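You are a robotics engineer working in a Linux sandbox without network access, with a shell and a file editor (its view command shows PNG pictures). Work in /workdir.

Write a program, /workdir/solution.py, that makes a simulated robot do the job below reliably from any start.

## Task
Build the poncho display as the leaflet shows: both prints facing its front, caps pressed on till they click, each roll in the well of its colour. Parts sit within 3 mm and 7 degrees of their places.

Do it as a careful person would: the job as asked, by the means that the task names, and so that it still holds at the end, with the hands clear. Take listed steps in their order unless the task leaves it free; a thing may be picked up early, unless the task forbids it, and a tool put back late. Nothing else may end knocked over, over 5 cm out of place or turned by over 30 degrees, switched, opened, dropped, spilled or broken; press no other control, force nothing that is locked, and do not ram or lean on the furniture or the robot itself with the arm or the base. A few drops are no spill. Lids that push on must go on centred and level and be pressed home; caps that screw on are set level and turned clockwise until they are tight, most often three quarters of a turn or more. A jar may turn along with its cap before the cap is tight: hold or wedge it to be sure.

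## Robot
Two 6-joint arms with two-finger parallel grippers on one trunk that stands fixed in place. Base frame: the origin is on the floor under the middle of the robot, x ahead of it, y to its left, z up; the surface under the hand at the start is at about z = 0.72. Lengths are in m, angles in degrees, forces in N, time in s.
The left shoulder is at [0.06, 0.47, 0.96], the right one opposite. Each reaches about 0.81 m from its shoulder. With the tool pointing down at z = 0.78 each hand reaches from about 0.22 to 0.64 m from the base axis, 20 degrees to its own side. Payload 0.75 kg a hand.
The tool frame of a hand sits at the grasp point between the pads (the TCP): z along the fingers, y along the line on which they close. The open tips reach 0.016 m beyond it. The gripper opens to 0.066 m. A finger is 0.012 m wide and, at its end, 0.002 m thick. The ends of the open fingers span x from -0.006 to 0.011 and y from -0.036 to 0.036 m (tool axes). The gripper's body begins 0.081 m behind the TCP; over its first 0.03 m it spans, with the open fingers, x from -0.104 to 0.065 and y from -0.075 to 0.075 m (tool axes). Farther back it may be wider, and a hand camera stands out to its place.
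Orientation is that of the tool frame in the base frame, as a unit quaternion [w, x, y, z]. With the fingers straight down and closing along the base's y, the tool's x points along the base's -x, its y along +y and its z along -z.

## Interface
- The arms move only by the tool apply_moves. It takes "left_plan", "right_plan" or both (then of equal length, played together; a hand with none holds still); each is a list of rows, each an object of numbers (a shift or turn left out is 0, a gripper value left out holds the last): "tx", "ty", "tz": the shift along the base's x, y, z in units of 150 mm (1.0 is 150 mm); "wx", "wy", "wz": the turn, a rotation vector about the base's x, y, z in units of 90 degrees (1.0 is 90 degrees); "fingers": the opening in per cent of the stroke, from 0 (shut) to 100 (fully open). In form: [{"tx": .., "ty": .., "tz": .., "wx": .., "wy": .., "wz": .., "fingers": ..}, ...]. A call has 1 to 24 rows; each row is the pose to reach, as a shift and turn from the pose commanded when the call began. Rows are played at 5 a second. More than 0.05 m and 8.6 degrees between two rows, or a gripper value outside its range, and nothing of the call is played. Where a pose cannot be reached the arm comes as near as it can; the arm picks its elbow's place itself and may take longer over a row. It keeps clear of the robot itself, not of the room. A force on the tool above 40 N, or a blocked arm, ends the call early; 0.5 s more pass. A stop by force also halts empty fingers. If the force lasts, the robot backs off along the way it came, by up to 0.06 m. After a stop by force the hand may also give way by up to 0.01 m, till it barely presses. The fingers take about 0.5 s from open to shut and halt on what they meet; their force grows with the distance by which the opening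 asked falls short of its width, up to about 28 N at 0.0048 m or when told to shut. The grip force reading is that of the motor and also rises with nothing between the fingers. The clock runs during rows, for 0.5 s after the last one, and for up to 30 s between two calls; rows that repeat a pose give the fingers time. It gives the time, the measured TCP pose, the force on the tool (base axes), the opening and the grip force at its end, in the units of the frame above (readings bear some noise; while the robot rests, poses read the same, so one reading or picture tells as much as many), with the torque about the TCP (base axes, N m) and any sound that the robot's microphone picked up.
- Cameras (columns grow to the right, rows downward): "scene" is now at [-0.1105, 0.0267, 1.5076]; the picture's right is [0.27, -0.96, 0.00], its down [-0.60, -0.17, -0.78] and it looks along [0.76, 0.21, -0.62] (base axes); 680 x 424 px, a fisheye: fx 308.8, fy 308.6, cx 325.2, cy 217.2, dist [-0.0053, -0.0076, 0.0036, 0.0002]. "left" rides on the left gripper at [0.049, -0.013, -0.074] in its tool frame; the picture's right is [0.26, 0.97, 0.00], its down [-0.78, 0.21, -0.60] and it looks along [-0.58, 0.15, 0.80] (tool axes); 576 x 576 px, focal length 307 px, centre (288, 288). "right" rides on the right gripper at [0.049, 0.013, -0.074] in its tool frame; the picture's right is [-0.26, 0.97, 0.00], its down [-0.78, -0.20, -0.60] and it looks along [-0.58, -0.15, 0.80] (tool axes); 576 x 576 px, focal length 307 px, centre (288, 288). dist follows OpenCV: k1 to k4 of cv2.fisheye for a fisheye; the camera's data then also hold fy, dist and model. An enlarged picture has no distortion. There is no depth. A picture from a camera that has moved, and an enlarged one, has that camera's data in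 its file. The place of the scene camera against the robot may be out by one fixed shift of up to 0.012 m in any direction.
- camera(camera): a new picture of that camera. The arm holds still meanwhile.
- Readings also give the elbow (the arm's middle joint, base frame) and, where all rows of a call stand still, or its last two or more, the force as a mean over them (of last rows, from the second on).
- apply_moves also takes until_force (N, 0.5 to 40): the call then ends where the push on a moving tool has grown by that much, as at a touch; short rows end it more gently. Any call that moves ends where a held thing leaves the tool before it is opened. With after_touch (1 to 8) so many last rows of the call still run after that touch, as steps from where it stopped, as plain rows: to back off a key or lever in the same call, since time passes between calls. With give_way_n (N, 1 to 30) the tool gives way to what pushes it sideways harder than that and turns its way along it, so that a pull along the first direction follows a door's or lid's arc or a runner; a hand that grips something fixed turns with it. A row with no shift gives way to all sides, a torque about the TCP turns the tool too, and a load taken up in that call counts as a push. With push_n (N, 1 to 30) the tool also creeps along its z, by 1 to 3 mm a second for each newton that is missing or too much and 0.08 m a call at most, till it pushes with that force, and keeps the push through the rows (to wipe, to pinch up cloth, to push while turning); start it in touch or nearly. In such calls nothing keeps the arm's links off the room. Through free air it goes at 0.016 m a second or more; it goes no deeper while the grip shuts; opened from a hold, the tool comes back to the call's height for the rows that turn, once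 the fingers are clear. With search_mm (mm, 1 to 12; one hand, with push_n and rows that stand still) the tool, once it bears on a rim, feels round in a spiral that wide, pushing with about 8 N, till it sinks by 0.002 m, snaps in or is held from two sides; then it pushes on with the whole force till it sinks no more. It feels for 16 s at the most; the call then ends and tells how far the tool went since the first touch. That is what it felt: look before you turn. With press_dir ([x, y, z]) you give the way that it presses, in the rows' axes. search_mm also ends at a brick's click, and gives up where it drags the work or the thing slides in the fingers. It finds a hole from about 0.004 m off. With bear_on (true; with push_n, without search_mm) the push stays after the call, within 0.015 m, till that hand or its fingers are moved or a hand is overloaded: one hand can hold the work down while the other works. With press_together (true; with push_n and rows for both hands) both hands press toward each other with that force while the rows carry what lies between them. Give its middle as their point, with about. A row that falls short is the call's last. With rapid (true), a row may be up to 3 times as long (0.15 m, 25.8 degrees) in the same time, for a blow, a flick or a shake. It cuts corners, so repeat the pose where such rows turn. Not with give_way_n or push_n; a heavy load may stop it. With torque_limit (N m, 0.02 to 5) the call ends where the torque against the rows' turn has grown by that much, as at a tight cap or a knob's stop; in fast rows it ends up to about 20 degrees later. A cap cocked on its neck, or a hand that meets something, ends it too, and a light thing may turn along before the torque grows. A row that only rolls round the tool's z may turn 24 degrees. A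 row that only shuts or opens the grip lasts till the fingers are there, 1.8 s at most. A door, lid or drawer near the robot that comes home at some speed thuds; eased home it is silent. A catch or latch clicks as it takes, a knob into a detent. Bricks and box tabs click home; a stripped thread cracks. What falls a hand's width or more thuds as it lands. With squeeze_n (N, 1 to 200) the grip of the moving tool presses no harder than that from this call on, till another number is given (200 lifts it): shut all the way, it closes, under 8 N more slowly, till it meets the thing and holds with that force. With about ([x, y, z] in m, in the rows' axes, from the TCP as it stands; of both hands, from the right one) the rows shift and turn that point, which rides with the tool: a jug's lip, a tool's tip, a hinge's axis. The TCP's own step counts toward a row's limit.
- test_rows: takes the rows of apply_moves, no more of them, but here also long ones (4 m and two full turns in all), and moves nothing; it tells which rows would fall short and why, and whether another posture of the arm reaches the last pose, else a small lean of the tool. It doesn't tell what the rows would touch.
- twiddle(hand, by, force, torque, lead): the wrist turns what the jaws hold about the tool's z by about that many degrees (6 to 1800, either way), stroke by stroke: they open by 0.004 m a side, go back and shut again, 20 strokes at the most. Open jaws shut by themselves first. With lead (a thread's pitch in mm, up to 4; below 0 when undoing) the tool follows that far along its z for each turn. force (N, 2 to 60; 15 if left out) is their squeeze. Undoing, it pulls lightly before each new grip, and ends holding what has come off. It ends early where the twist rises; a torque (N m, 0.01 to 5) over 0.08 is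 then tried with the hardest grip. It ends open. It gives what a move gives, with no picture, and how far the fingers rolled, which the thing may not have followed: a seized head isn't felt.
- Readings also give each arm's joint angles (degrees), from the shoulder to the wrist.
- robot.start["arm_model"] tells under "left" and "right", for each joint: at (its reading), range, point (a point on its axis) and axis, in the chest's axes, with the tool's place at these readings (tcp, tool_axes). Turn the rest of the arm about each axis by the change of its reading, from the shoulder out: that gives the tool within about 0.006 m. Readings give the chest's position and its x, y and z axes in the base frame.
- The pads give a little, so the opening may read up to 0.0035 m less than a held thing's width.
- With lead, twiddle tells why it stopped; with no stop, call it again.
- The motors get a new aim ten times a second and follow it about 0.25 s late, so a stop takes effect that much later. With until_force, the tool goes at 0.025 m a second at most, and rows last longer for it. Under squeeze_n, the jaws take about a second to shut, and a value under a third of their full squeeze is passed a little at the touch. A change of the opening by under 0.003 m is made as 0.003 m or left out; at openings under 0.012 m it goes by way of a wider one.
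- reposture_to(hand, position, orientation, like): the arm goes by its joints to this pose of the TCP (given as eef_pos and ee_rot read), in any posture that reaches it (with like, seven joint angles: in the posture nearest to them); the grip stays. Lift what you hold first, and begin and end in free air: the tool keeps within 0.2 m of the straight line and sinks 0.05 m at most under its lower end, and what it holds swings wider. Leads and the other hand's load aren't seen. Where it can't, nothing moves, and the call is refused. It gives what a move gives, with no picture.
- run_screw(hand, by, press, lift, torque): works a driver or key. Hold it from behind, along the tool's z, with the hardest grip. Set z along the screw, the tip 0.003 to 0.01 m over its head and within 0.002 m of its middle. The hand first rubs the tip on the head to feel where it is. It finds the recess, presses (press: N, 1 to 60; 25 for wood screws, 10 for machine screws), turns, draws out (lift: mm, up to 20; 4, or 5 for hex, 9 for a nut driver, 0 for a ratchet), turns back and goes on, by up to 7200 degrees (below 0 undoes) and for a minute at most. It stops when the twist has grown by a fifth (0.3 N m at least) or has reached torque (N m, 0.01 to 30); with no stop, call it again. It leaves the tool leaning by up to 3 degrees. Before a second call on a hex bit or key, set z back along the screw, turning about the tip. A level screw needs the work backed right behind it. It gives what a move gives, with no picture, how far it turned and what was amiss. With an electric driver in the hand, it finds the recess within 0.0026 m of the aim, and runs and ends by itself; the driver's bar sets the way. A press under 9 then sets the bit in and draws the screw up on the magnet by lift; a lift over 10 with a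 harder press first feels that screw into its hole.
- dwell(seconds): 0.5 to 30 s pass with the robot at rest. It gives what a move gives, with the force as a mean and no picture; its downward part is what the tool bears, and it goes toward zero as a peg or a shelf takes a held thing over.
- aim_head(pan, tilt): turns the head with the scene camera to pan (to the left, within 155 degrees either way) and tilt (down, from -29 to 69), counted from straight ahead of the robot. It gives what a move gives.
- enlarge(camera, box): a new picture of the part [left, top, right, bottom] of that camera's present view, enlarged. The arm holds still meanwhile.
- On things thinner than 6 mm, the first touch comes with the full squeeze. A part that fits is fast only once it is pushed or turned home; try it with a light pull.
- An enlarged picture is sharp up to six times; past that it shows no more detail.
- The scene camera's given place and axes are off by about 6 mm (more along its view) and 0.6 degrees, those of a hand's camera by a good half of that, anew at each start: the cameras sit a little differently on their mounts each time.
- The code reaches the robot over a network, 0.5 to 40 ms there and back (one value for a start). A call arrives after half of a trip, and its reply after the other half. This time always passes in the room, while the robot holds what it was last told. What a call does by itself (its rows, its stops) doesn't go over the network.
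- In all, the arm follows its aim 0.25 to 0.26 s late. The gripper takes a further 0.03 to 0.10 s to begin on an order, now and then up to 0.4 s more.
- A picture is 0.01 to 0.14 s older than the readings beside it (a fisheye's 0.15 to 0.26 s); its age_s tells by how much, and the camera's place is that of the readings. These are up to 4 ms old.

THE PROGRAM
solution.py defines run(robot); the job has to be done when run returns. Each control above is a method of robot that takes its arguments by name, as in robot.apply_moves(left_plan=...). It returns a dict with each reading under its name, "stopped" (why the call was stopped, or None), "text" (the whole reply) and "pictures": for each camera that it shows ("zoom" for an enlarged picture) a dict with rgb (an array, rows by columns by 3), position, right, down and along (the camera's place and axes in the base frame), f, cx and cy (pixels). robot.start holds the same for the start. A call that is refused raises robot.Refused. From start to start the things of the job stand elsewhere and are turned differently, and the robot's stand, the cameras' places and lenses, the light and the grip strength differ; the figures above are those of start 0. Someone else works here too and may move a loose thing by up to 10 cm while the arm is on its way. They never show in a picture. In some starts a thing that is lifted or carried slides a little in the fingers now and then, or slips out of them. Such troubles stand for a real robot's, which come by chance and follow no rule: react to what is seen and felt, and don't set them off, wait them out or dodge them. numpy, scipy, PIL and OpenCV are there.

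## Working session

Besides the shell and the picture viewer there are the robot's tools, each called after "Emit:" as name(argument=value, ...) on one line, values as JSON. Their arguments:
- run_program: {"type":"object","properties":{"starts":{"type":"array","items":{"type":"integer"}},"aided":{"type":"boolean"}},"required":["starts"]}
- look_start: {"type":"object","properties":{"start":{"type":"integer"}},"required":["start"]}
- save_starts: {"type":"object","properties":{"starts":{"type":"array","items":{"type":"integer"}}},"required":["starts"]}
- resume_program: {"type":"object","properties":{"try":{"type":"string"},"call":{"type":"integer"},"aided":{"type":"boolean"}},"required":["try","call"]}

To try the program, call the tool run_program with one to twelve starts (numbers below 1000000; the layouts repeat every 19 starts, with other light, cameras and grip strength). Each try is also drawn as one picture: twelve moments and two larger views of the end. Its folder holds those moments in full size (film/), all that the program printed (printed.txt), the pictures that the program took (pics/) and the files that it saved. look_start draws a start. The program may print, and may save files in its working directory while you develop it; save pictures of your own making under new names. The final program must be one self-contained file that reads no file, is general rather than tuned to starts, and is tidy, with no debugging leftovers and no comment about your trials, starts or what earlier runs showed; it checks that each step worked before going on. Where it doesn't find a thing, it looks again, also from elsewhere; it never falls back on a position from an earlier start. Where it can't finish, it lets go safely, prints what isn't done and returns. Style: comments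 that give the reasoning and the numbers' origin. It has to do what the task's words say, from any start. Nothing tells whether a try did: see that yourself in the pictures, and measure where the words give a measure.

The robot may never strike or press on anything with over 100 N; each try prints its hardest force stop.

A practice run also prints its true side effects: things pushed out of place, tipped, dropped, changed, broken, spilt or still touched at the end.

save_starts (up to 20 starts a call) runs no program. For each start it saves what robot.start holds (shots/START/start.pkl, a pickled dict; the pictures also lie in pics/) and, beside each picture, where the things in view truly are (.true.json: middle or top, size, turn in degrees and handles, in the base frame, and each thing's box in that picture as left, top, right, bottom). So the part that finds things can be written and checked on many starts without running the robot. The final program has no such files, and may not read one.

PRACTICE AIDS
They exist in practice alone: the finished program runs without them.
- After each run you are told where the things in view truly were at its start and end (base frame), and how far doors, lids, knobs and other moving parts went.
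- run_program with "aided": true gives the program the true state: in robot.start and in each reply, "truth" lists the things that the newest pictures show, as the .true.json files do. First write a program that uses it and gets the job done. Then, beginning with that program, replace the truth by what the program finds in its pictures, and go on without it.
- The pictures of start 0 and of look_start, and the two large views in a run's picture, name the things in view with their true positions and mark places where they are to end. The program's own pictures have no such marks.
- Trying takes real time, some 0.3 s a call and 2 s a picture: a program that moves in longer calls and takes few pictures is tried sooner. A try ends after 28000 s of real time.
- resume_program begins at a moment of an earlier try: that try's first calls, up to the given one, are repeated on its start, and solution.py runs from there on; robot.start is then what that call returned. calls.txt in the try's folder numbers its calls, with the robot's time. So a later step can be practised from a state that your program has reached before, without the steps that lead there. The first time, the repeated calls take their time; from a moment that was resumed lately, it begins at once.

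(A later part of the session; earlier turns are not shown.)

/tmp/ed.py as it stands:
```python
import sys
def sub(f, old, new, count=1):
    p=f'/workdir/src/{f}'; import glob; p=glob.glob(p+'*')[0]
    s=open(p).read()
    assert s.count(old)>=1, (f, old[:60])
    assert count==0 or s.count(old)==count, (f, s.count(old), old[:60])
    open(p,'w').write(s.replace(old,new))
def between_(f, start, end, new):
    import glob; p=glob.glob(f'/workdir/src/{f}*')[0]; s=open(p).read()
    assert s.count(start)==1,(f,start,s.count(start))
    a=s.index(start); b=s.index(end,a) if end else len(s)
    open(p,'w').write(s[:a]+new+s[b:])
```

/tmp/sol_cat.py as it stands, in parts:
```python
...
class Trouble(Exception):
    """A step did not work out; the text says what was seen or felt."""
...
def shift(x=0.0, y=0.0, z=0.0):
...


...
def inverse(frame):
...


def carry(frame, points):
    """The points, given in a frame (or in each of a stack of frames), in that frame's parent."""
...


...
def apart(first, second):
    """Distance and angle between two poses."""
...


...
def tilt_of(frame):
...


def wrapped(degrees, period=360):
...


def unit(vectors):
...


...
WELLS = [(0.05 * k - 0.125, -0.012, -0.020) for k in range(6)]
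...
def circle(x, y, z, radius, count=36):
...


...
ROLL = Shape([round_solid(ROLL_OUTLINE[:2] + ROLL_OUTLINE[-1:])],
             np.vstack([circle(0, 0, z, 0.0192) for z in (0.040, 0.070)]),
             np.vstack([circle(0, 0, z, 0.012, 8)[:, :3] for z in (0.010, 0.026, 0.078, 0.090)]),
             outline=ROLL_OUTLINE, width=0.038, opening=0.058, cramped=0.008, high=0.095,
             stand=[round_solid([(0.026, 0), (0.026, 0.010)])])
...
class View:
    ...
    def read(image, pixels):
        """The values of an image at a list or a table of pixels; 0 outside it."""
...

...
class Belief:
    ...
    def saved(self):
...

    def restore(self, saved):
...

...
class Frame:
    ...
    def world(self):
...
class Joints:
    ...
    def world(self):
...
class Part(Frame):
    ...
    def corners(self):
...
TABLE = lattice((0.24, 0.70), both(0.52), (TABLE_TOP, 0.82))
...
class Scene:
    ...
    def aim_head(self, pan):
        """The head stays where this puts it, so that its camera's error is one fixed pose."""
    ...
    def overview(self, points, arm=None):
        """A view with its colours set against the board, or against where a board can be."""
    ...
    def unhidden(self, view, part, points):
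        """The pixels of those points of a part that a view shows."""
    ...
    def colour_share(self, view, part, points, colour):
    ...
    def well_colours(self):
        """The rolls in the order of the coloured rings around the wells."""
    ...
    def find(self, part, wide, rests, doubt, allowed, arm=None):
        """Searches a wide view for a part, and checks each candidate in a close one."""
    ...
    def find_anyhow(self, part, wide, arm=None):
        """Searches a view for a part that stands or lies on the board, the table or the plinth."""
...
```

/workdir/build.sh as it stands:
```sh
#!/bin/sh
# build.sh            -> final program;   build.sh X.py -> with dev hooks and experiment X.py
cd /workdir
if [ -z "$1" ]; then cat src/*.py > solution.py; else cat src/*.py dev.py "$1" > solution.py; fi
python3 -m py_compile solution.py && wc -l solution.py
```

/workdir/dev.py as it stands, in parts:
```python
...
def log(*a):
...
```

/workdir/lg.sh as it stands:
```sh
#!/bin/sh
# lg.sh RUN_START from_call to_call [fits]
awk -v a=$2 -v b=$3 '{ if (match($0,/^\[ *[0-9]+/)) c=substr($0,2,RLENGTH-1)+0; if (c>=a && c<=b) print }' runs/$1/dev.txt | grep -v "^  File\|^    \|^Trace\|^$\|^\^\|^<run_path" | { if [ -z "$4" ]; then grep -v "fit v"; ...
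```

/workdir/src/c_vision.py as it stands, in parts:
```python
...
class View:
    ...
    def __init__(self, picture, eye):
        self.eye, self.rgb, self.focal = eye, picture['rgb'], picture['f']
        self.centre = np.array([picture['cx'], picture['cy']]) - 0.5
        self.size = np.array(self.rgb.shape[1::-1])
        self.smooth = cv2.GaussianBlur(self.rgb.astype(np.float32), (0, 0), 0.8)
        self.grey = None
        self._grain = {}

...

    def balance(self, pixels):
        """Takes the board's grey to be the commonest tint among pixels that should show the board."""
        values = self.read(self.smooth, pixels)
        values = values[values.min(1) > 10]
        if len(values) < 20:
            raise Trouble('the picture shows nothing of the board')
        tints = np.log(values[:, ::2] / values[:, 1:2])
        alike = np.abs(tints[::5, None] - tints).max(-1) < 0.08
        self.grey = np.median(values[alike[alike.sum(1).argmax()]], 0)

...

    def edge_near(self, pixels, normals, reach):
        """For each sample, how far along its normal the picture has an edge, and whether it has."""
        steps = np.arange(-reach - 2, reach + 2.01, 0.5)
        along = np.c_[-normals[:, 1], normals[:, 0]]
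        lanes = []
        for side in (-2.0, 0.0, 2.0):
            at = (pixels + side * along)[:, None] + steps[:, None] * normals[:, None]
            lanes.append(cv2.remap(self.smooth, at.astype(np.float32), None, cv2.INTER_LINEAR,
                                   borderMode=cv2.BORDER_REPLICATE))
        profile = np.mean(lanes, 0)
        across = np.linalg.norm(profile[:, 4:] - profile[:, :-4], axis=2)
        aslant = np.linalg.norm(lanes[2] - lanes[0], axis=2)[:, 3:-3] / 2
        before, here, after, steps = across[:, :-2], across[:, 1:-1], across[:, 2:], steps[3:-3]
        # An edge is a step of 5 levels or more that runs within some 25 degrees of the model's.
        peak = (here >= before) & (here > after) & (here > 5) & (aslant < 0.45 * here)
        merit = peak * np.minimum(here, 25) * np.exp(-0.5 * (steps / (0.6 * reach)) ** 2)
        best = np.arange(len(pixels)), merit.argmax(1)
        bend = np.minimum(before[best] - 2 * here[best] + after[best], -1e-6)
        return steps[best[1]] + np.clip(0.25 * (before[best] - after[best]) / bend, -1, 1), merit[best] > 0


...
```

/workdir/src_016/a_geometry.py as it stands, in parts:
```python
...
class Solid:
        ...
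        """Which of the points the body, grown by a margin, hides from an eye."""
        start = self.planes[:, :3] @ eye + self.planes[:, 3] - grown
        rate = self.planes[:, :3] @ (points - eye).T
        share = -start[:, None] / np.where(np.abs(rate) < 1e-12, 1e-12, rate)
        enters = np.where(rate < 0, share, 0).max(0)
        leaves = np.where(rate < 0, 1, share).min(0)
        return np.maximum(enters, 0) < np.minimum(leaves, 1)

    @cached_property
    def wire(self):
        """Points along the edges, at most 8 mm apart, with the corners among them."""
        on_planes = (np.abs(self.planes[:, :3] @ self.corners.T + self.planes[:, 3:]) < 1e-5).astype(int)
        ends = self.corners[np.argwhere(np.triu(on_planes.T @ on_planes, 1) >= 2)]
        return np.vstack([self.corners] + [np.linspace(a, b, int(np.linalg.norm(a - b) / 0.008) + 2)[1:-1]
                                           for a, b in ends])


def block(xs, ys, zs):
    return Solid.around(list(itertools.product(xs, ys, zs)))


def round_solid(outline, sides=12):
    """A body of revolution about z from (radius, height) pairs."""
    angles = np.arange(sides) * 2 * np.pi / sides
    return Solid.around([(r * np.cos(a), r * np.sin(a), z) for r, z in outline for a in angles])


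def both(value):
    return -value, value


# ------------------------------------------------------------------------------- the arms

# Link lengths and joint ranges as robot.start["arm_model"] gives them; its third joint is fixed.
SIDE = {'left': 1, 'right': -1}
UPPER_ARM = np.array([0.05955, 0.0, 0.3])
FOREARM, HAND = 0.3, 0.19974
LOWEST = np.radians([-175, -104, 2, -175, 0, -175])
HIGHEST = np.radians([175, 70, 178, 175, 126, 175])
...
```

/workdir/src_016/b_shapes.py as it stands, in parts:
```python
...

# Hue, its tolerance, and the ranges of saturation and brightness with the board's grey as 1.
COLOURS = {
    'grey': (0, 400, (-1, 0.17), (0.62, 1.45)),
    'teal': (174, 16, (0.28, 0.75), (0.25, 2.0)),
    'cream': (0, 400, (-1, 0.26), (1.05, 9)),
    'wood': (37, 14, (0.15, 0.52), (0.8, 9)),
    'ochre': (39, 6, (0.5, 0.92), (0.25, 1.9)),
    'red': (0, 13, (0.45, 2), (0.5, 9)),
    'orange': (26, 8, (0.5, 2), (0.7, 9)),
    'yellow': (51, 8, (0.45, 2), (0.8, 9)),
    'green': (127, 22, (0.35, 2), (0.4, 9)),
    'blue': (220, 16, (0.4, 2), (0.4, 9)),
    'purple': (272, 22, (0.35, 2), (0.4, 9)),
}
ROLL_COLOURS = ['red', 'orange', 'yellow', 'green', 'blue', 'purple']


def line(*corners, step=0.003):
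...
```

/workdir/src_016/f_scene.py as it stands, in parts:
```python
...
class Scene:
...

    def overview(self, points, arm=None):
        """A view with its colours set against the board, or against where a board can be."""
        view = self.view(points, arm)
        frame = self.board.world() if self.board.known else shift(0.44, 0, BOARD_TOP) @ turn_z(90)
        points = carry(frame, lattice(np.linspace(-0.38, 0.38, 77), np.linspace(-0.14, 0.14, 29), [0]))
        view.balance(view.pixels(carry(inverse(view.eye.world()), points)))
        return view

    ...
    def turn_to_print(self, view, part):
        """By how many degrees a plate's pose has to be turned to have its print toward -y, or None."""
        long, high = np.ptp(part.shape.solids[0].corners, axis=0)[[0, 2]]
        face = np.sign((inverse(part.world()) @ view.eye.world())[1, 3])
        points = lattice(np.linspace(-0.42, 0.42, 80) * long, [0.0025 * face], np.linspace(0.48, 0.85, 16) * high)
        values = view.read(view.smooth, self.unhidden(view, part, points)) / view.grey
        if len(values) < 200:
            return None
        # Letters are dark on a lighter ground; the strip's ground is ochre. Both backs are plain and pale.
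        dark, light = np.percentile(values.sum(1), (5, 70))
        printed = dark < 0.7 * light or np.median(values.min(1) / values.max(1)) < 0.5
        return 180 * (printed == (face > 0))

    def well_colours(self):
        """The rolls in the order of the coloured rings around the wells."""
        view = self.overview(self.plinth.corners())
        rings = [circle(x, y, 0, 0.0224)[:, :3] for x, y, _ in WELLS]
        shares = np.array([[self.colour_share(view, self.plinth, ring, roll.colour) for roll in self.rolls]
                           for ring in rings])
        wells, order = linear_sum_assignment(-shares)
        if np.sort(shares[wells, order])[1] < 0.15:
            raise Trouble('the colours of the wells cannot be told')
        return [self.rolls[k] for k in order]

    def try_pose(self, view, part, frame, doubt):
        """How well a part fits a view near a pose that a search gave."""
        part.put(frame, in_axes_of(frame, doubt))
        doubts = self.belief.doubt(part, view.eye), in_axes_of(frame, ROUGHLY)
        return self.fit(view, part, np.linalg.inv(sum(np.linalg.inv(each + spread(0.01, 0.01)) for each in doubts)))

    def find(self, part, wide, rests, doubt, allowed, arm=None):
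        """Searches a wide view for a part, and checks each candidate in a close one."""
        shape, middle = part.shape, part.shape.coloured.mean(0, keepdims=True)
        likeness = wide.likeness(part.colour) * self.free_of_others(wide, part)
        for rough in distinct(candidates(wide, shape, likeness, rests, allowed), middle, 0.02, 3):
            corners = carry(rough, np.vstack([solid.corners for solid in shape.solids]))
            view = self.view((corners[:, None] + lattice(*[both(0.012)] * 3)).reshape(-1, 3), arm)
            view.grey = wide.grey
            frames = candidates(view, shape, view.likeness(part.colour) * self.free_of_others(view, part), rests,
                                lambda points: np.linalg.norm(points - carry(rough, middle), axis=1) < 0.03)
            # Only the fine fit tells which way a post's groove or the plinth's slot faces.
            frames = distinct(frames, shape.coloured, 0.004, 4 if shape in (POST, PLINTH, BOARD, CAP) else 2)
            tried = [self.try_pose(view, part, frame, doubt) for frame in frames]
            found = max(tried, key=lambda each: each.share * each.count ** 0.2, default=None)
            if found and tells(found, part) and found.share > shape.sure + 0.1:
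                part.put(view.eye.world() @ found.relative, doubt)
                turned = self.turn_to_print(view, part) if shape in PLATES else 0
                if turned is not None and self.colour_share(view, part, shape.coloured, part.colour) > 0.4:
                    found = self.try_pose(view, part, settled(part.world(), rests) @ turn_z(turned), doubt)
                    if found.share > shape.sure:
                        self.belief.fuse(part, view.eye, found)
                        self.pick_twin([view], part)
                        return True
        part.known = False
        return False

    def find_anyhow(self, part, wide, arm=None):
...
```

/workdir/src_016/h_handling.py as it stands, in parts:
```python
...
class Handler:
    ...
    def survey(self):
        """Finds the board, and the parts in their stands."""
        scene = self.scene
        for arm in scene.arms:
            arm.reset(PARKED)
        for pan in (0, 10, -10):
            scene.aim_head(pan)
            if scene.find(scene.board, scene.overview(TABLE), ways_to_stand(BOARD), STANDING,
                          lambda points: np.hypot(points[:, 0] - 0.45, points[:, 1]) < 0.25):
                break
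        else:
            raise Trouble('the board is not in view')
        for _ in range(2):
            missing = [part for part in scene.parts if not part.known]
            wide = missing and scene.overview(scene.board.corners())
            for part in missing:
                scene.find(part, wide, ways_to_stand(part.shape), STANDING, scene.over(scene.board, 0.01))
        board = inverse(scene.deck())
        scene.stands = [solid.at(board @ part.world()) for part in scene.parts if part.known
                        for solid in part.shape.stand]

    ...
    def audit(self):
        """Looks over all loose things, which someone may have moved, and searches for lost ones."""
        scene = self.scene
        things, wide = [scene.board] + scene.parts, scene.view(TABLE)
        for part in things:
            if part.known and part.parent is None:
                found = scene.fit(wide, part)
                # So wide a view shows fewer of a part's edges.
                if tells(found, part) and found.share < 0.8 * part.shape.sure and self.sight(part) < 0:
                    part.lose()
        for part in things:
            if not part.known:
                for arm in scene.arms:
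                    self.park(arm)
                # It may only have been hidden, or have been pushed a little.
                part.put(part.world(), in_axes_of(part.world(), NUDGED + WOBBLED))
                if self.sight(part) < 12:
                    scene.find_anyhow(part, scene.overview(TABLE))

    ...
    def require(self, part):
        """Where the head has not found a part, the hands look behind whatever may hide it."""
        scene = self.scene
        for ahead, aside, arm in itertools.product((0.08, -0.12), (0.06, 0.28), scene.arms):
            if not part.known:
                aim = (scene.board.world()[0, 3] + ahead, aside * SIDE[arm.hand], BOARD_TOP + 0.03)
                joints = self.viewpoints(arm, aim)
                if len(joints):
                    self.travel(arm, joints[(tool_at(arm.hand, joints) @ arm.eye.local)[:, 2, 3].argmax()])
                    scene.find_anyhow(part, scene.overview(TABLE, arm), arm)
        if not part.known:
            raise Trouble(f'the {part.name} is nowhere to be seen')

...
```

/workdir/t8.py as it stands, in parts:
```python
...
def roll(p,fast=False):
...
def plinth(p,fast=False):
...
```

View /workdir/pics/m.png

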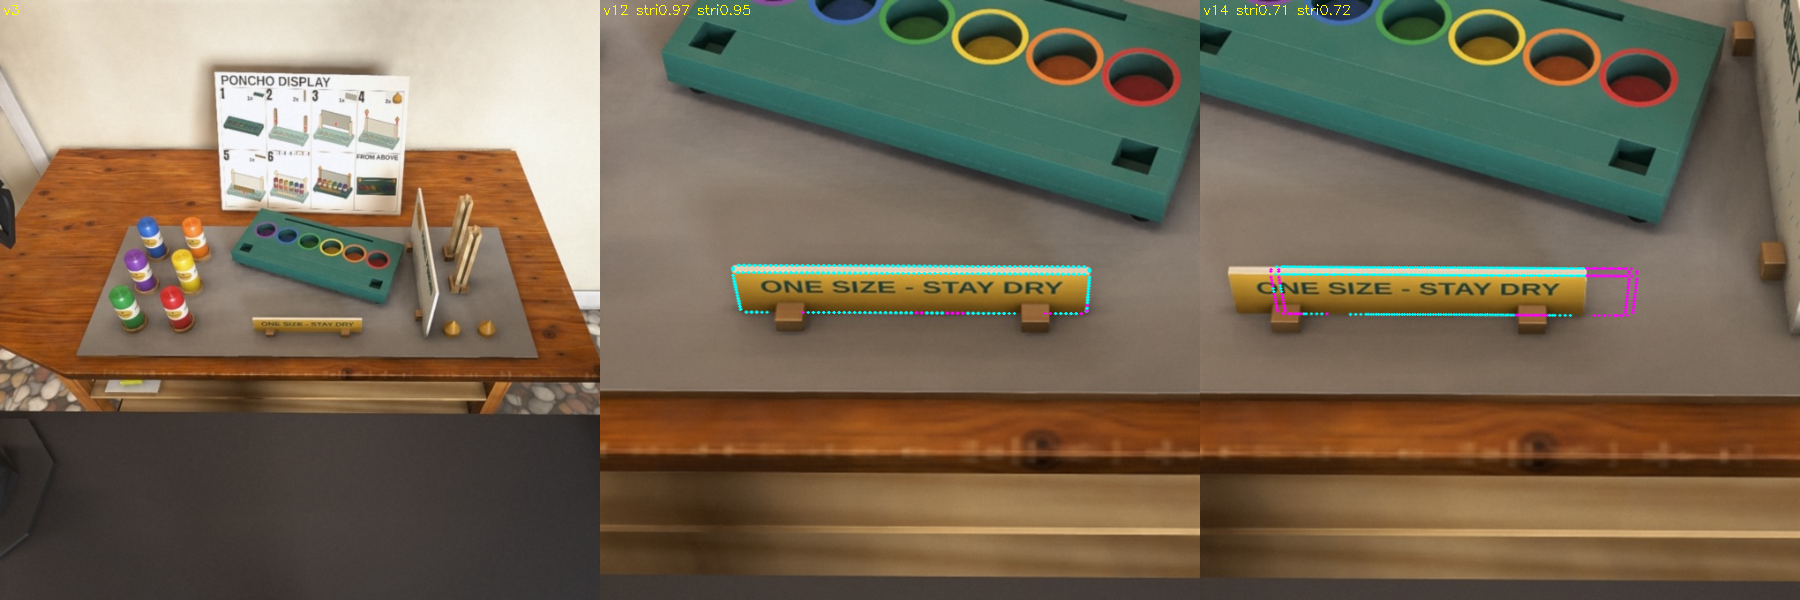

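```bash
cd /workdir; python3 - <<'E'
import sys; sys.path.insert(0,'/tmp')
from ed import *
between_('b','# Hue, its tolerance','ROLL_COLOURS =','''# Hue, its tolerance, and the ranges of saturation and brightness with the board's grey as 1.
# In bright light the warm colours lose red, which shifts them toward green.
COLOURS = {
    'grey': (0, 400, (-1, 0.17), (0.62, 1.45)),
    'pale': (0, 400, (-1, 0.3), (0.6, 9)),
    'teal': (174, 16, (0.28, 0.75), (0.25, 2.0)),
    'cream': (0, 400, (-1, 0.26), (1.05, 9)),
    'wood': (39, 15, (0.15, 0.52), (0.8, 9)),
    'ochre': (42, 9, (0.5, 0.92), (0.25, 2.2)),
    'red': (0, 13, (0.45, 2), (0.5, 9)),
    'orange': (28, 11, (0.45, 2), (0.7, 9)),
    'yellow': (62, 20, (0.4, 2), (0.8, 9)),
    'green': (127, 24, (0.35, 2), (0.4, 9)),
    'blue': (220, 18, (0.4, 2), (0.4, 9)),
    'purple': (272, 24, (0.35, 2), (0.4, 9)),
}
''')
between_('c','    def balance(','    def edge_near','''    @cached_property
    def linear(self):
        """The cameras roll off softly from about level 212; this undoes most of that."""
        over = np.clip((self.smooth - 212) / 43, 0, 0.97)
        return np.minimum(self.smooth, 212) + 43 * np.arctanh(over)

    def balance(self, pixels):
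        """Takes the board's grey to be the commonest tint among pixels that should show the board."""
        values = self.read(self.linear, pixels)
        values = values[values.min(1) > 10]
        if len(values) < 20:
            raise Trouble('the picture shows nothing of the board')
        tints = np.log(values[:, ::2] / values[:, 1:2])
        alike = np.abs(tints[::5, None] - tints).max(-1) < 0.08
        self.grey = np.median(values[alike[alike.sum(1).argmax()]], 0)

    def tones(self, values):
        """Hue, saturation and brightness of a table of colours, with the board's grey as white."""
        return cv2.cvtColor((values / self.grey).astype(np.float32), cv2.COLOR_RGB2HSV)

    def likeness(self, colour):
        """From 0 to 1 at each pixel: how well it has that colour."""
        hue, tolerance, saturations, brightnesses = COLOURS[colour]
        h, s, v = np.moveaxis(self.tones(self.linear), -1, 0)
        margins = [(tolerance - np.abs(wrapped(h - hue))) / 4,
                   (s - saturations[0]) / 0.08, (saturations[1] - s) / 0.08,
                   (v - brightnesses[0]) / 0.15, (brightnesses[1] - v) / 0.15]
        return np.clip(0.5 + self.leeway + np.min(margins, 0), 0, 1).astype(np.float32)

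''')
sub('c','''        self.grey = None
''','''        self.grey, self.leeway = None, 0        # leeway widens the ranges of all colours
''')
sub('f','''    def overview(self, points, arm=None):''','''    def overview(self, points, arm=None, leeway=0):''')
sub('f','''        view = self.view(points, arm)
        frame = self.board''','''        view = self.view(points, arm)
        view.leeway = leeway
        frame = self.board''')
sub('f','''view.read(view.smooth, self.unhidden(view, part, points)) / view.grey''','''view.read(view.linear, self.unhidden(view, part, points)) / view.grey''')
between_('f','    def well_colours','    def try_pose','''    def well_colours(self):
        """The rolls in the order of the rings around the wells. Light may shift hues, but keeps their order."""
        view = self.overview(self.plinth.corners())
        rings = [self.unhidden(view, self.plinth, circle(x, y, 0, 0.0224)[:, :3]) for x, y, _ in WELLS]
        if min(map(len, rings)) < 8:
            raise Trouble('a well is hidden')
        hues = view.tones(np.array([[np.median(view.read(view.linear, ring), 0)] for ring in rings]))[..., 0]
        errors = wrapped(hues - [COLOURS[roll.colour][0] for roll in self.rolls])
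        wells, order = linear_sum_assignment(errors ** 2)
        if np.abs(errors[wells, order]).max() > 35:
            raise Trouble('the colours of the wells cannot be told')
        return [self.rolls[k] for k in order]

    def has_its_colours(self, view, part):
        """The table's wood is as orange as a roll, so a lying roll has to show its label as well."""
        if part.shape is ROLL and tilt_of(part.world()) > 45:
            label = carry(shift(z=np.array([0.044, 0.066])), circle(0, 0, 0, 0.019)[:, :3]).reshape(-1, 3)
            eye = (inverse(part.world()) @ view.eye.world())[:2, 3]
            if self.colour_share(view, part, label[unit(label[:, :2]) @ unit(eye) > 0.4], 'pale') < 0.2:
                return False
        return self.colour_share(view, part, part.shape.coloured, part.colour) > 0.4

''')
sub('f','''        shape, middle = part.shape, part.shape.coloured.mean(0, keepdims=True)
''','''        shape, middle, before = part.shape, part.shape.coloured.mean(0, keepdims=True), self.belief.saved()
''')
sub('f','''            view.grey = wide.grey
''','''            view.grey, view.leeway = wide.grey, wide.leeway
''')
sub('f','''turned is not None and self.colour_share(view, part, shape.coloured, part.colour) > 0.4:''','''turned is not None and self.has_its_colours(view, part):''')
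sub('f','''                        return True
        part.known = False
''','''                        return True
        self.belief.restore(before)
        part.known = False
''')
sub('h','''        for pan in (0, 10, -10):
            scene.aim_head(pan)
            if scene.find(scene.board, scene.overview(TABLE), ways''','''        for leeway, pan in enumerate((0, 10, -10)):
            scene.aim_head(pan)
            if scene.find(scene.board, scene.overview(TABLE, leeway=leeway), ways''')
sub('h','''        for _ in range(2):
            missing = [part for part in scene.parts if not part.known]
            wide = missing and scene.overview(scene.board.corners())
''','''        # The fewer parts are left, the less a colour has to tell them apart.
        for leeway in (0, 0.7, 2):
            missing = [part for part in scene.parts if not part.known]
            wide = missing and scene.overview(scene.board.corners(), leeway=leeway)
''')
sub('h','''scene.find_anyhow(part, scene.overview(TABLE))''','''scene.find_anyhow(part, scene.overview(TABLE, leeway=0.7))''')
sub('h','''scene.find_anyhow(part, scene.overview(TABLE, arm), arm)''','''scene.find_anyhow(part, scene.overview(TABLE, arm, leeway=0.7), arm)''')
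E
./build.sh x3.py; ./lg.sh 018_start71 351 392 | cut -c1-150
```

```text
2528 solution.py
[351 515s] CONFIRM strip 127 grip [x81 z34 lean34 head179 rolled] [48.6 0.3 73.5]
[351 515s] LEG strip cost 5.5 left home [x81 z34 lean34 head179 rolled]
[353 523s] l move 8.0s to [0.585,0.114,0.817] err [1.5 -1. 3. ] w=3.7 F=[-3.1,2.3,1.8]
[354 527s] l move 3.4s to [0.578,0.116,0.813] err [-0.7 1.7 -3.6] w=3.7 F=[-4.6,3.1,4.0]
[356 527s] CONFIRM strip 34 grip [x81 z35 lean34 head179 rolled] [47.4 0.2 74.5]
[356 527s] CONFIRM plinth 41
[357 529s] l move 2.2s to [0.577,0.117,0.817] err [-0.2 -0.6 -0.8] w=3.7 F=[1.2,-0.8,-8.7]
[358 530s] l move 1.5s to [0.578,0.115,0.814] err [-0.8 0.2 -2.1] w=3.7 F=[-7.0,3.7,3.1]
[360 530s] CONFIRM strip 81 grip [x82 z32 lean35 head180 rolled] [48.5 0.1 73.3]
[360 530s] CONFIRM plinth 43
[364 539s] CONFIRM strip 83 grip [x81 z33 lean35 head180 rolled] [47.9 0.1 73.1]
[364 539s] CONFIRM plinth 47
[364 539s] HEIGHT_OVER strip 2.7 rel [-2.4 0.7 1.5 -0.1 0.7 -0. ]
[365 542s] l move 2.5s to [0.585,0.111,0.814] err [1.6 -0.4 2.9] w=3.7 F=[17.6,-8.2,-6.6]
[366 545s] l move 3.1s to [0.578,0.115,0.811] err [-0.7 -0. -0.2] w=3.7 F=[3.4,-1.2,2.9]
[368 545s] CONFIRM strip 87 grip [x81 z32 lean35 head180 rolled] [48.5 0.1 72.8]
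[368 545s] CONFIRM plinth 45
[372 554s] CONFIRM strip 71 grip [x81 z32 lean34 head180 rolled] [49.3 0.3 72.1]
[372 554s] CONFIRM plinth 42
[372 554s] HEIGHT_OVER strip -0.1 rel [-1.6 0.5 -1.8 0.2 1. 0. ]
[373 556s] l move 2.4s to [0.584,0.113,0.813] err [1. 1.5 -0.5] w=3.7 F=[1.2,-0.4,-7.1]
[374 559s] l move 3.2s to [0.578,0.112,0.808] err [-0.4 1. -1. ] w=3.7 F=[1.1,0.2,3.5]
[376 559s] CONFIRM strip 88 grip [x81 z32 lean34 head180 rolled] [49.8 0. 71.6]
[376 559s] CONFIRM plinth 45
[380 568s] CONFIRM strip 73 grip [x81 z32 lean34 head180 rolled] [49.1 0.1 72.1]
[380 568s] CONFIRM plinth 49
[380 568s] HEIGHT_OVER strip 0.2 rel [2.8 -1.1 0. -0.5 0.1 0.4]
[381 571s] l move 2.3s to [0.585,0.116,0.813] err [0.4 -1.1 1.7] w=3.7 F=[11.9,-5.6,-7.9]
[382 574s] l move 3.2s to [0.578,0.112,0.808] err [0.1 0.5 0.7] w=3.7 F=[2.4,-1.7,4.4]
[384 574s] CONFIRM strip 88 grip [x81 z32 lean34 head180 rolled] [49.8 0.1 71.8]
[384 574s] CONFIRM plinth 46
[388 583s] CONFIRM strip 72 grip [x81 z32 lean34 head180 rolled] [48.8 -0.1 72.4]
[388 583s] CONFIRM plinth 49
[388 583s] HEIGHT_OVER strip -0.4 rel [1.2 -0.8 -0.7 -0.1 -0.2 -0. ]
[389 585s] l move 2.3s to [0.584,0.115,0.814] err [-1. -0.7 -0.3] w=3.7 F=[0.0,-0.2,-7.5]
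[389 585s] TROUBLE Traceback (most recent call last):
[390 586s] l move 1.0s to [0.583,0.115,0.813] err [0.2 -0.4 1.6] w=3.7 F=[15.4,-6.6,-6.8]
[391 586s] SITS strip False [0.1 0.4 25.6 -0.3 -0.2 -0.3]
[391 586s] LEG strip cost 5.6 left home [x81 z32 lean34 head180 rolled]
[392 588s] l move 1.6s to [0.583,0.114,0.815] err [2. 0.1 3.7] w=3.7 F=[11.9,-5.6,-5.9]
```

```bash
cd /workdir; ./lg.sh 018_start71 393 458 | grep "HEIGHT\|SITS\|TROUB\|push" | cut -c1-150; ./lg.sh 018_start71 358 380 f | grep "fit v" | cut -c1-120; for r in runs/01[58]_*; do echo -n "$r "; grep "HEIGHT_OVER strip" $r/dev.txt | awk '{printf "%s ", $(NF>0?(($2=="HEIGHT_OVER")?4:5):0)}'; echo; done
```

```text
[399 600s] HEIGHT_OVER strip 0.8 rel [-1.3 0.1 0.3 -0.6 0.3 0.2]
[411 618s] HEIGHT_OVER strip 1.1 rel [-4.9 2.5 0.4 -0.2 0.4 -0.5]
[419 633s] HEIGHT_OVER strip 4.6 rel [-4.7 1.5 4. -1.4 0.3 -0.7]
[427 647s] HEIGHT_OVER strip 3.5 rel [-4.3 1.5 2.8 -1.1 0.3 -0.7]
[428 649s] TROUBLE Traceback (most recent call last):
[430 650s] SITS strip False [-5.7 -1.4 30.1 -1.9 0.6 -0.7]
[450 688s] HEIGHT_OVER strip -4.6 rel [0.1 0. -5.6 0.2 0.6 -0.2]
[451 690s] HEIGHT_OVER strip -3.2 rel [1.4 0.2 -3.2 0.1 -0. 0. ]
[451 690s] HEIGHT_OVER strip -3.2 rel [1.4 0.2 -3.2 0.1 -0. 0. ]
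[452 691s] HEIGHT_OVER strip 0.3 rel [0.4 -1.2 0.2 -0.2 0. 0.2]
[452 691s] HEIGHT_OVER strip 0.3 rel [0.4 -1.2 0.2 -0.2 0. 0.2]
[454 691s] HEIGHT_OVER strip -12.3 rel [0.6 -0.3 -13.7 -0.3 -0.8 -0.2]
[454 691s] HEIGHT_OVER strip -12.3 rel [0.6 -0.3 -13.7 -0.3 -0.8 -0.2]
[458 695s] SITS strip True [-0.7 0.2 -4.2 -0.3 -0.2 -0.1]
[360 530s] fit v151 l strip n=75 share=0.98 d=[0.2 0. -0.7 -0. -0.3 0. ] 0.1s
[360 530s] fit v152 s strip n=94 share=0.98 d=[-0.6 -0.5 2. 0.3 -0.4 -0.1] 0.2s
[360 530s] fit v151 l strip n=76 share=0.98 d=[0.4 0.1 -1.4 -0.1 -0.8 -0. ] 0.1s
[360 530s] fit v152 s strip n=36 share=0.99 d=[-0.2 0.5 -2.9 -0.3 -0. 0. ] 0.1s
[360 530s] fit v152 s plinth n=142 share=0.94 d=[-0. 0.1 0. 0. -0. -0. ] 0.0s
[360 530s] fit v151 l plinth n=73 share=0.97 d=[-0.1 -0.2 0.2 -0.1 -0.1 0.1] 0.0s
[364 539s] fit v154 s strip n=113 share=0.98 d=[0.8 0.2 -0.6 0. 0.1 0. ] 0.2s
[364 539s] fit v153 l strip n=65 share=0.95 d=[0. 0. -0.3 -0.1 0. 0. ] 0.1s
[364 539s] fit v154 s strip n=113 share=0.98 d=[0.9 -0. -0.8 0. 0.1 0. ] 0.2s
[364 539s] fit v153 l strip n=59 share=0.96 d=[0. 0.1 -0.4 -0.3 0. -0. ] 0.1s
[364 539s] fit v154 s plinth n=142 share=0.95 d=[0.1 0.2 0. 0. -0. 0.1] 0.0s
[364 539s] fit v153 l plinth n=90 share=0.96 d=[-0.8 -0.6 0.7 -0. -0. 0.1] 0.0s
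[368 545s] fit v156 s strip n=112 share=0.98 d=[0.3 0.1 -0.4 0.1 -0.1 -0. ] 0.1s
[368 545s] fit v155 l strip n=73 share=0.96 d=[-0. 0.1 -0.3 -0. 0.1 -0. ] 0.1s
[368 545s] fit v156 s strip n=112 share=0.98 d=[0.4 -0. -0.6 0.1 -0.2 0. ] 0.2s
[368 545s] fit v155 l strip n=73 share=0.96 d=[-0.1 0.2 -0.3 -0.1 0.1 -0.1] 0.1s
[368 545s] fit v156 s plinth n=143 share=0.95 d=[-0. 0.1 0. 0. -0. -0. ] 0.0s
[368 545s] fit v155 l plinth n=72 share=0.98 d=[0.1 -0.4 0.3 -0.1 -0. 0.1] 0.0s
[372 554s] fit v158 s strip n=112 share=0.97 d=[-0.4 0. 0.4 0.1 0.5 0.1] 0.2s
[372 554s] fit v157 l strip n=44 share=0.91 d=[-0. 0.3 -0.4 -0.1 0.1 -0.1] 0.1s
[372 554s] fit v158 s strip n=55 share=1.00 d=[-0.3 0. -4.1 -0. 0.5 0. ] 0.2s
[372 554s] fit v157 l strip n=46 share=0.99 d=[-0.3 0.7 0.7 -0.2 0.1 -0. ] 0.1s
[372 554s] fit v158 s plinth n=152 share=0.94 d=[-0.1 0.5 0. 0. -0. 0. ] 0.0s
[372 554s] fit v157 l plinth n=104 share=0.88 d=[-0.6 -0.7 0.6 -0.2 0. 0.2] 0.0s
[376 559s] fit v160 s strip n=114 share=1.00 d=[0.3 0.1 -0.2 -0. 0.1 0. ] 0.1s
[376 559s] fit v159 l strip n=71 share=0.94 d=[-0. -0.1 -0.3 -0.1 -0. -0. ] 0.1s
[376 559s] fit v160 s strip n=114 share=1.00 d=[0.2 0. -0.3 -0. 0.2 -0. ] 0.3s
[376 559s] fit v159 l strip n=71 share=0.95 d=[0. -0.1 -0.5 -0.2 -0. 0. ] 0.1s
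[376 559s] fit v160 s plinth n=142 share=0.95 d=[0.1 -0.1 0. 0.1 -0. 0. ] 0.0s
[376 559s] fit v159 l plinth n=71 share=0.98 d=[-0. -0.3 0.1 -0.1 -0. 0.1] 0.0s
[380 568s] fit v162 s strip n=113 share=0.98 d=[0.3 0.2 -0.9 -0. -0.2 -0. ] 0.1s
[380 568s] fit v161 l strip n=45 share=0.92 d=[0. 0. -0.6 -0.1 -0. 0. ] 0.1s
[380 568s] fit v162 s strip n=113 share=0.98 d=[0.3 0. -1.2 -0. -0.3 -0. ] 0.2s
[380 568s] fit v161 l strip n=45 share=0.93 d=[-0. 0.1 -0.6 -0.1 0. 0. ] 0.1s
[380 568s] fit v162 s plinth n=142 share=0.96 d=[0.1 0. 0. 0. -0. -0. ] 0.0s
[380 568s] fit v161 l plinth n=87 share=0.98 d=[-0.5 -0.7 0.5 -0.2 0. 0.1] 0.0s
runs/015_start38 -4.9 -1.4 -1.4 0.6 0.6 -11.4 -11.4 
runs/015_start40 -6.4 -2.5 -2.5 -0.2 -0.2 -12.2 -12.2 
runs/015_start41 -5.8 -1.6 -1.6 0.9 0.9 -11.6 -11.6 
runs/015_start42 
runs/015_start44 -8.3 -2.1 -2.1 0.0 0.0 -12.3 -12.3 
runs/015_start45 -5.4 -2.3 -2.3 0.2 0.2 -11.6 -11.6 
runs/015_start46 
runs/015_start49 -6.1 -2.3 -2.3 0.4 0.4 -11.5 -11.5 
runs/015_start50 0.3 -5.5 -1.9 -1.9 0.1 0.1 -11.9 -11.9 
runs/015_start52 -3.2 -1.9 -1.9 3.4 2.3 2.3 -9.7 -9.7 
runs/015_start55 
runs/015_start56 -4.4 -1.1 -1.1 0.4 0.4 -11.4 -11.4 
runs/018_start55 -8.0 -2.5 -2.5 -0.3 -0.3 -12.2 -12.2 
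runs/018_start57 -5.0 -1.9 -1.9 0.4 0.4 -12.1 -12.1 
runs/018_start59 -8.0 -2.3 -2.3 0.0 0.0 -12.0 -12.0 
runs/018_start60 -6.5 -4.0 -4.0 0.6 0.6 -11.9 -11.9 
runs/018_start61 -4.2 -2.3 -2.3 0.2 0.2 -11.7 -11.7 
runs/018_start63 -6.2 -1.3 -1.3 -0.3 -0.3 -12.4 -12.4 
runs/018_start64 -4.3 -2.3 -2.3 0.2 0.2 -11.8 -11.8 
runs/018_start65 -6.6 -0.9 -0.9 0.3 0.3 -11.9 -11.9 
runs/018_start68 -7.0 -1.8 -1.8 0.1 0.1 -11.8 -11.8 
runs/018_start71 2.7 -0.1 0.2 -0.4 0.8 1.1 4.6 3.5 -4.6 -3.2 -3.2 0.3 0.3 -12.3 -12.3 
runs/018_start74 -5.8 -2.6 -2.6 0.7 0.7 -11.7 -11.7 
runs/018_start75 -5.9 0.0 0.0 0.0 0.0 -11.8 -11.8 
```

```bash
cd /workdir; grep -n "TROUBLE\|STEP" runs/018_start57/dev.txt | sed -n 12,30p | cut -c1-60; grep -n "TROUBLE" runs/018_start6[048]/dev.txt | cut -c1-60
```

```text
667:[310   486s] STEP 12 place_plinth []
742:[370   557s] STEP 13 fit_roll [2]
763:[379   579s] TROUBLE ", line 2312, in fit_roll
868:[425   655s] STEP 14 fit_roll [1]
948:[467   734s] STEP 15 fit_roll [0]
994:[499   799s] TROUBLE to_plinth(self.rolls[well], ROLL_SE
1036:[515   833s] TROUBLE .py", line 2312, in fit_roll
1140:[558   897s] STEP 16 fit_roll [3]
1194:[583   943s] STEP 17 fit_roll [4]
1247:[606   980s] STEP 18 fit_roll [5]
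1300:[628  1013s] STEP 19 withdraw []
1304:[631  1021s] STEP 20 inspect []
runs/018_start60/dev.txt:606:[293   452s] TROUBLE  np.arange
runs/018_start64/dev.txt:592:[285   417s] TROUBLE Traceback 
runs/018_start68/dev.txt:600:[282   432s] TROUBLE  np.arange
```

```bash
cd /workdir; ./lg.sh 018_start57 371 386 f | cut -c1-140; echo; ./lg.sh 018_start57 484 522 | cut -c1-140
```

```text
[371 557s] fit v136 s plinth n=162 share=0.65 d=[-0.1 0.4 -0.2 -0.1 -0. -0. ] 0.0s
[371 557s] fit v136 s orange roll n=78 share=0.48 d=[-0.2 -0.2 -0.1 -0. 0.1 -0. ] 0.0s
[371 557s] SITS yellow roll False [247.2 20.4 -20.3 0.3 0.3 -88.7]
[371 557s] LEG yellow roll cost 6.9 left rest [x-0 z62 lean0 head16] -> [x-3 z80 lean35 head0]
[372 567s] r move 10.1s to [0.279,-0.411,1.094] err [-0.1 -1. 0.1] w=0.0 F=[6.7,2.6,3.3]
[373 571s] l move 4.0s to [0.454,0.225,0.841] err [0.2 0.9 0.1] w=0.0 F=[2.1,-0.4,4.0]
[374 572s] GRIP left 58 -> 57.6
[376 572s] fit v138 s yellow roll n=126 share=0.30 d=[1.5 -6.9 -0. 0.9 0.2 0. ] 0.2s
[376 572s] fit v137 l yellow roll n=128 share=0.32 d=[0.3 -7.7 1.2 0.4 -0.5 -0. ] 0.2s
[376 572s] fit v138 s yellow roll n=124 share=0.89 d=[-0.5 0.1 0.4 10. 3.6 0. ] 0.2s
[376 572s] fit v137 l yellow roll n=125 share=0.78 d=[-2.2 -0.1 3.3 0.3 -0.5 -0. ] 0.0s
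[376 572s] CONFIRM yellow roll 83
[376 572s] LEG yellow roll cost 6.9 left rest [x-0 z62 lean15 head-75] -> [x-3 z80 lean35 head0]
[377 579s] l move 6.2s to [0.454,0.218,0.843] err [-0.2 0.3 0.1] w=57.6 F=[8.2,-6.0,-5.0]
[379 579s] fit v139 l yellow roll n=143 share=0.39 d=[-1.4 1.2 0.3 -0. -1. -0. ] 0.2s
[379 579s] fit v140 s yellow roll n=116 share=0.25 d=[-3.5 6.4 -1.4 -1.2 -0.7 0. ] 0.1s
[379 579s] fit v139 l yellow roll n=137 share=0.62 d=[-2.3 9.8 -2.8 -2.9 -1.6 0. ] 0.1s
[379 579s] fit v140 s yellow roll n=119 share=0.29 d=[-0.3 -0.6 -0.2 -0.2 -0.1 0. ] 0.0s
[379 579s] CONFIRM yellow roll -9
[379 579s] LOSE yellow roll at [0.452,0.224,0.732] yaw 0 tilt 11
[379 579s] TROUBLE ",line 2312,in fit_roll
[380 580s] GRIP left 70 -> 65.6
[381 582s] l move 2.0s to [0.454,0.221,0.878] err [0.4 -0. 0.2] w=65.6 F=[1.3,-1.1,-6.3]
[382 582s] fit v141 s plinth n=162 share=0.66 d=[-0.1 0.4 -0.2 -0.1 -0. -0. ] 0.0s
[382 582s] fit v141 s orange roll n=89 share=0.44 d=[-0.2 0. -0.1 -0.1 0. -0. ] 0.0s
[383 586s] l move 4.0s to [0.279,0.411,1.094] err [-0.8 0.7 -0.4] w=65.6 F=[5.5,-1.3,3.7]
[384 586s] fit v142 s yellow roll n=143 share=0.26 d=[-3.9 6.6 -1.4 -1.3 -0.5 0. ] 0.3s
[384 586s] fit v142 s yellow roll n=143 share=0.35 d=[-5.6 11. -2.3 -1.8 0.1 0. ] 0.2s
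[384 586s] CONFIRM yellow roll -22
[386 586s] fit v144 s yellow roll n=140 share=0.88 d=[-0.3 -0.5 0. -0. 0.1 0. ] 0.1s
[386 586s] fit v144 s yellow roll n=140 share=0.88 d=[-6.4 -2.9 -0.1 0. 0. -0. ] 0.1s
[386 586s] fit v144 s yellow roll n=140 share=0.88 d=[-0. -0. 0. -0. 0.1 0. ] 0.1s
[386 586s] FIND yellow roll at [0.452,0.225,0.729] yaw 0 tilt 0
[386 586s] SITS yellow roll False [247.1 22.2 -20.3 0.3 0.3 -88.7]
[386 586s] LEG yellow roll cost 6.9 left rest [x0 z62 lean0 head15] -> [x-3 z80 lean35 head0]

[484 768s] l move 2.2s to [0.31,0.107,0.837] err [-0.4 0.5 0.8] w=57.4 F=[0.8,-0.4,-6.6]
[486 768s] CONFIRM red roll 76
[486 768s] LEG red roll cost 0.7 right home [x0 z75 lean76 head90]
[487 774s] l move 6.2s to [0.279,0.411,1.094] err [-0.8 0.8 -0.2] w=57.4 F=[4.5,-1.8,1.9]
[489 781s] r move 7.5s to [0.309,0.058,0.816] err [-0.1 -1.3 -1.1] w=58.1 F=[-5.2,-7.3,6.6]
[491 781s] CONFIRM red roll 78
[492 784s] r move 2.5s to [0.31,0.106,0.804] err [0.6 -1. -0.4] w=58.1 F=[-5.1,-8.9,5.8]
[493 786s] GRIP right 0 -> 35.9
[494 787s] r move 1.9s to [0.31,0.106,0.834] err [-1.4 -0.2 -3.1] w=35.9 F=[6.6,9.4,-11.7]
[496 787s] CONFIRM red roll 59 grip [x0 z75 lean76 head90] [72.1 0.6 19. ]
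[498 797s] r move 9.8s to [0.465,-0.124,0.858] err [-0.3 -1.2 -0.6] w=33.9 F=[-11.0,-2.6,4.2]
[499 799s] r move 2.1s to [0.473,-0.122,0.853] err [-0.8 0.3 0. ] w=33.9 F=[-8.9,-3.8,4.9]
[499 799s] LOSE red roll at [0.462,-0.123,0.779] yaw 14 tilt 8
[499 799s] TROUBLE to_plinth(self.rolls[well],ROLL_SEATS[well])
[500 800s] GRIP right 46 -> 45.8
[501 802s] r move 1.9s to [0.482,-0.154,0.862] err [-0.1 -0.6 -0.5] w=45.8 F=[13.7,4.1,-9.7]
[504 810s] r move 7.4s to [0.279,-0.411,1.094] err [1.4 -0.3 -0.4] w=45.8 F=[7.4,1.8,4.9]
[505 810s] CONFIRM red roll -21
[506 810s] FIND red roll not found
[506 810s] FIND red roll not found
[506 810s] FIND red roll not found
[506 810s] FIND red roll not found
[506 810s] FIND red roll not found
[506 810s] SITS red roll False [-0.4 3.6 29.7 5.4 6.8 -74.8]
[508 818s] l move 8.5s to [0.518,0.087,0.982] err [0.4 0. 0.6] w=57.4 F=[-8.3,7.9,-0.7]
[510 818s] FIND red roll at [0.461,-0.143,0.729] yaw -0 tilt 1
[510 818s] LEG red roll cost 1.6 right home [x2 z78 lean52 head120]
[512 827s] l move 9.1s to [0.279,0.411,1.094] err [-1. 0.2 -0.2] w=57.4 F=[5.7,-1.2,3.2]
[513 833s] r move 5.3s to [0.482,-0.18,0.838] err [0.6 -0.8 0.9] w=57.9 F=[-10.0,-3.7,4.1]
[515 833s] CONFIRM red roll -10
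[515 833s] LOSE red roll at [0.461,-0.143,0.729] yaw -0 tilt 1
[515 833s] TROUBLE .py",line 2312,in fit_roll
[516 834s] GRIP right 70 -> 65.8
[517 836s] r move 2.0s to [0.496,-0.204,0.86] err [-0. -0.6 -0.6] w=65.8 F=[0.5,0.4,-7.3]
[519 842s] r move 5.5s to [0.279,-0.411,1.094] err [-1.1 -0.8 -0.1] w=65.8 F=[3.6,0.2,1.3]
[520 842s] CONFIRM red roll 0
[521 842s] FIND red roll not found
[521 842s] FIND red roll not found
[521 842s] FIND red roll not found
[521 842s] FIND red roll not found
[521 842s] FIND red roll not found
[521 842s] SITS red roll False [-20.2 4. -20.3 -0.1 -0. -88.8]
```

```bash
cd /workdir; ./lg.sh 018_start57 522 558 | cut -c1-140; echo; ./lg.sh 018_start60 283 312 | cut -c1-200
```

```text
[523 849s] l move 7.1s to [0.54,0.093,0.982] err [1. -0.8 1.4] w=57.4 F=[-0.8,1.1,1.8]
[527 849s] FIND red roll not found
[530 849s] FIND red roll not found
[533 849s] FIND red roll not found
[534 849s] FIND red roll at [0.466,-0.121,0.752] yaw -0 tilt 1
[534 849s] LEG red roll cost 1.4 right home [x0 z75 lean76 head105]
[536 865s] l move 15.5s to [0.279,0.411,1.094] err [-0.1 1. 0.2] w=57.4 F=[7.1,-1.9,3.7]
[538 871s] r move 6.6s to [0.478,-0.168,0.839] err [-0.1 -1.1 0.7] w=57.9 F=[-8.1,-2.4,4.3]
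[540 871s] CONFIRM red roll 34
[541 874s] r move 2.7s to [0.465,-0.123,0.824] err [-0.2 -1.5 -0.5] w=57.9 F=[-8.1,-4.6,5.3]
[542 875s] GRIP right 0 -> 36.5
[543 877s] r move 1.9s to [0.466,-0.124,0.853] err [-0.8 -0.1 -1.6] w=36.5 F=[14.0,5.3,-9.8]
[545 877s] CONFIRM red roll 40 grip [x1 z75 lean76 head105] [71.9 0.3 19.5]
[546 881s] r move 3.9s to [0.465,-0.125,0.857] err [-1. -0.5 -1.5] w=36.5 F=[13.4,4.6,-9.9]
[547 883s] r move 2.2s to [0.465,-0.132,0.852] err [-0.6 -0.9 0. ] w=36.5 F=[-9.4,-2.7,6.0]
[549 883s] CONFIRM red roll 40 grip [x1 z74 lean76 head105] [71.8 0.2 19.8]
[549 883s] CONFIRM plinth 14
[550 889s] HEIGHT_OVER red roll -8.8 rel [0. -2.2 -8.8 0.2 -0.1 -0. ]
[551 890s] r move 1.1s to [0.465,-0.125,0.834] err [0.1 -1.3 0.1] w=36.5 F=[-12.6,-4.7,5.3]
[551 890s] HEIGHT_OVER red roll -1.9 rel [0.4 -1.1 -1.9 0.1 -0.2 0.1]
[551 890s] HEIGHT_OVER red roll -1.9 rel [0.4 -1.1 -1.9 0.1 -0.2 0.1]
[552 892s] r move 1.6s to [0.465,-0.125,0.822] err [1.3 -0.4 2.2] w=36.5 F=[-10.8,-4.4,8.8]
[552 892s] HEIGHT_OVER red roll 0.3 rel [1.3 -0.2 0.2 0.2 0. -0. ]
[552 892s] HEIGHT_OVER red roll 0.3 rel [1.3 -0.2 0.2 0.2 0. -0. ]
[554 892s] CONFIRM red roll 28 grip [x0 z75 lean75 head105] [71.7 0.2 20.8]
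[554 892s] CONFIRM plinth 28
[554 892s] HEIGHT_OVER red roll -19.3 rel [0.8 0.5 -19.7 1.2 0.1 0.1]
[554 892s] HEIGHT_OVER red roll -19.3 rel [0.8 0.5 -19.7 1.2 0.1 0.1]
[555 894s] GRIP right 50 -> 50.6
[556 897s] r move 2.1s to [0.478,-0.172,0.834] err [0.1 -0.7 -0.4] w=50.6 F=[12.6,3.2,-9.7]
[558 897s] CONFIRM plinth 20
[558 897s] CONFIRM red roll 31
[558 897s] SITS red roll True [0.3 -0.8 0.1 0.5 -0.2 -90. ]
[558 897s] CHECKPOINT step15 cpu 156
[558 897s] STEP 16 fit_roll [3]

[284 440s] CONFIRM post 22
[284 440s] CONFIRM cap 53
[284 440s] SITS cap True [-0.3 -0.4 1.6 -0.1 0.5 -165. ]
[285 443s] r move 2.9s to [0.416,-0.118,0.995] err [-0.5 0.2 -0.5] w=54.4 F=[-9.2,-9.7,-3.8]
[287 443s] CONFIRM post 24
[287 443s] CONFIRM cap 55
[288 446s] r move 2.6s to [0.416,-0.118,0.96] err [-1.2 -0.6 -0.6] w=18.3 F=[2.8,2.1,5.0]
[289 447s] r move 1.5s to [0.416,-0.118,0.945] err [-0.5 -0. 0.5] w=18.5 F=[0.7,0.9,4.0]
[290 449s] text: apply_moves ['heard: snap'] None
[290 449s] r push [0. 0. -3.] err [-0.6 -1. -5.2] w=23.5 F=[4.1,4.3,8.8]
[291 450s] text: apply_moves ['stopped in row 4 (right hand): the held thing left the tool; the commanded pose is now the measured one'] 
[292 451s] reposture left 0.7s moved [0. 0. 0.]
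[293 452s] reposture right 0.7s moved [-0.3 0.1 1. ]
[293 452s] TROUBLE np.arange(1,4),DOWN))
[294 453s] GRIP right 29 -> 29.0
[295 455s] r move 1.9s to [0.415,-0.119,0.981] err [-0. -0.1 0.5] w=29.0 F=[1.1,0.9,-6.5]
[296 455s] SITS cap True [-0.4 -1. 1.7 -0.2 0.8 -165. ]
[296 455s] SITS cap True [-0.4 -1. 1.7 -0.2 0.8 -165. ]
[297 457s] r move 1.9s to [0.416,-0.118,0.995] err [-0.1 -0.1 -0.4] w=54.0 F=[-12.2,-12.2,-3.7]
[299 457s] CONFIRM post 22
[299 457s] CONFIRM cap 57
[300 459s] r move 2.4s to [0.416,-0.118,0.96] err [-0.4 0.1 -1.1] w=18.1 F=[2.7,2.5,5.0]
[301 461s] r move 1.6s to [0.416,-0.118,0.945] err [0.5 -0.2 0.1] w=18.3 F=[-0.4,-1.3,4.8]
[302 462s] r push [0. 0. -3.] err [-0.2 -0.1 0.2] w=18.3 F=[11.9,10.8,4.0]
[303 463s] r push [0. 0. -6.] err [0.4 0.3 -0.8] w=18.7 F=[-2.7,-2.5,9.5]
[304 465s] r push [0. 0. -9.] err [-0.6 -1. -0.7] w=18.7 F=[8.8,10.4,10.2]
[305 466s] r push [0. 0. -12.] err [0.1 0.1 -1.6] w=19.3 F=[-5.1,-5.5,15.0]
[306 467s] r push [0. 0. -15.] err [-1.6 -1.6 -1.6] w=19.5 F=[3.4,3.5,15.5]
[307 469s] r push [0. 0. -0.] err [1.5 0.8 -0.8] w=22.1 F=[3.3,3.5,2.9]
[308 471s] r move 2.0s to [0.416,-0.118,0.98] err [-0.3 0.5 0.4] w=54.2 F=[1.3,1.0,-6.6]
[308 471s] CHECKPOINT step10 cpu 74
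[308 471s] STEP 11 fit_strip []
[309 471s] SITS strip False [15.8 195.9 -28. -0.1 -0.4 -179. ]
[309 471s] LEG strip cost 9.4 right shift [x-0 z33 lean11 head180] -> [x-53 z33 lean44 head-0 rolled]
[310 476s] r move 4.4s to [0.336,0.032,0.811] err [0.2 0.2 -0.3] w=26.0 F=[-7.2,-12.6,1.6]
[312 476s] CONFIRM strip 166
```

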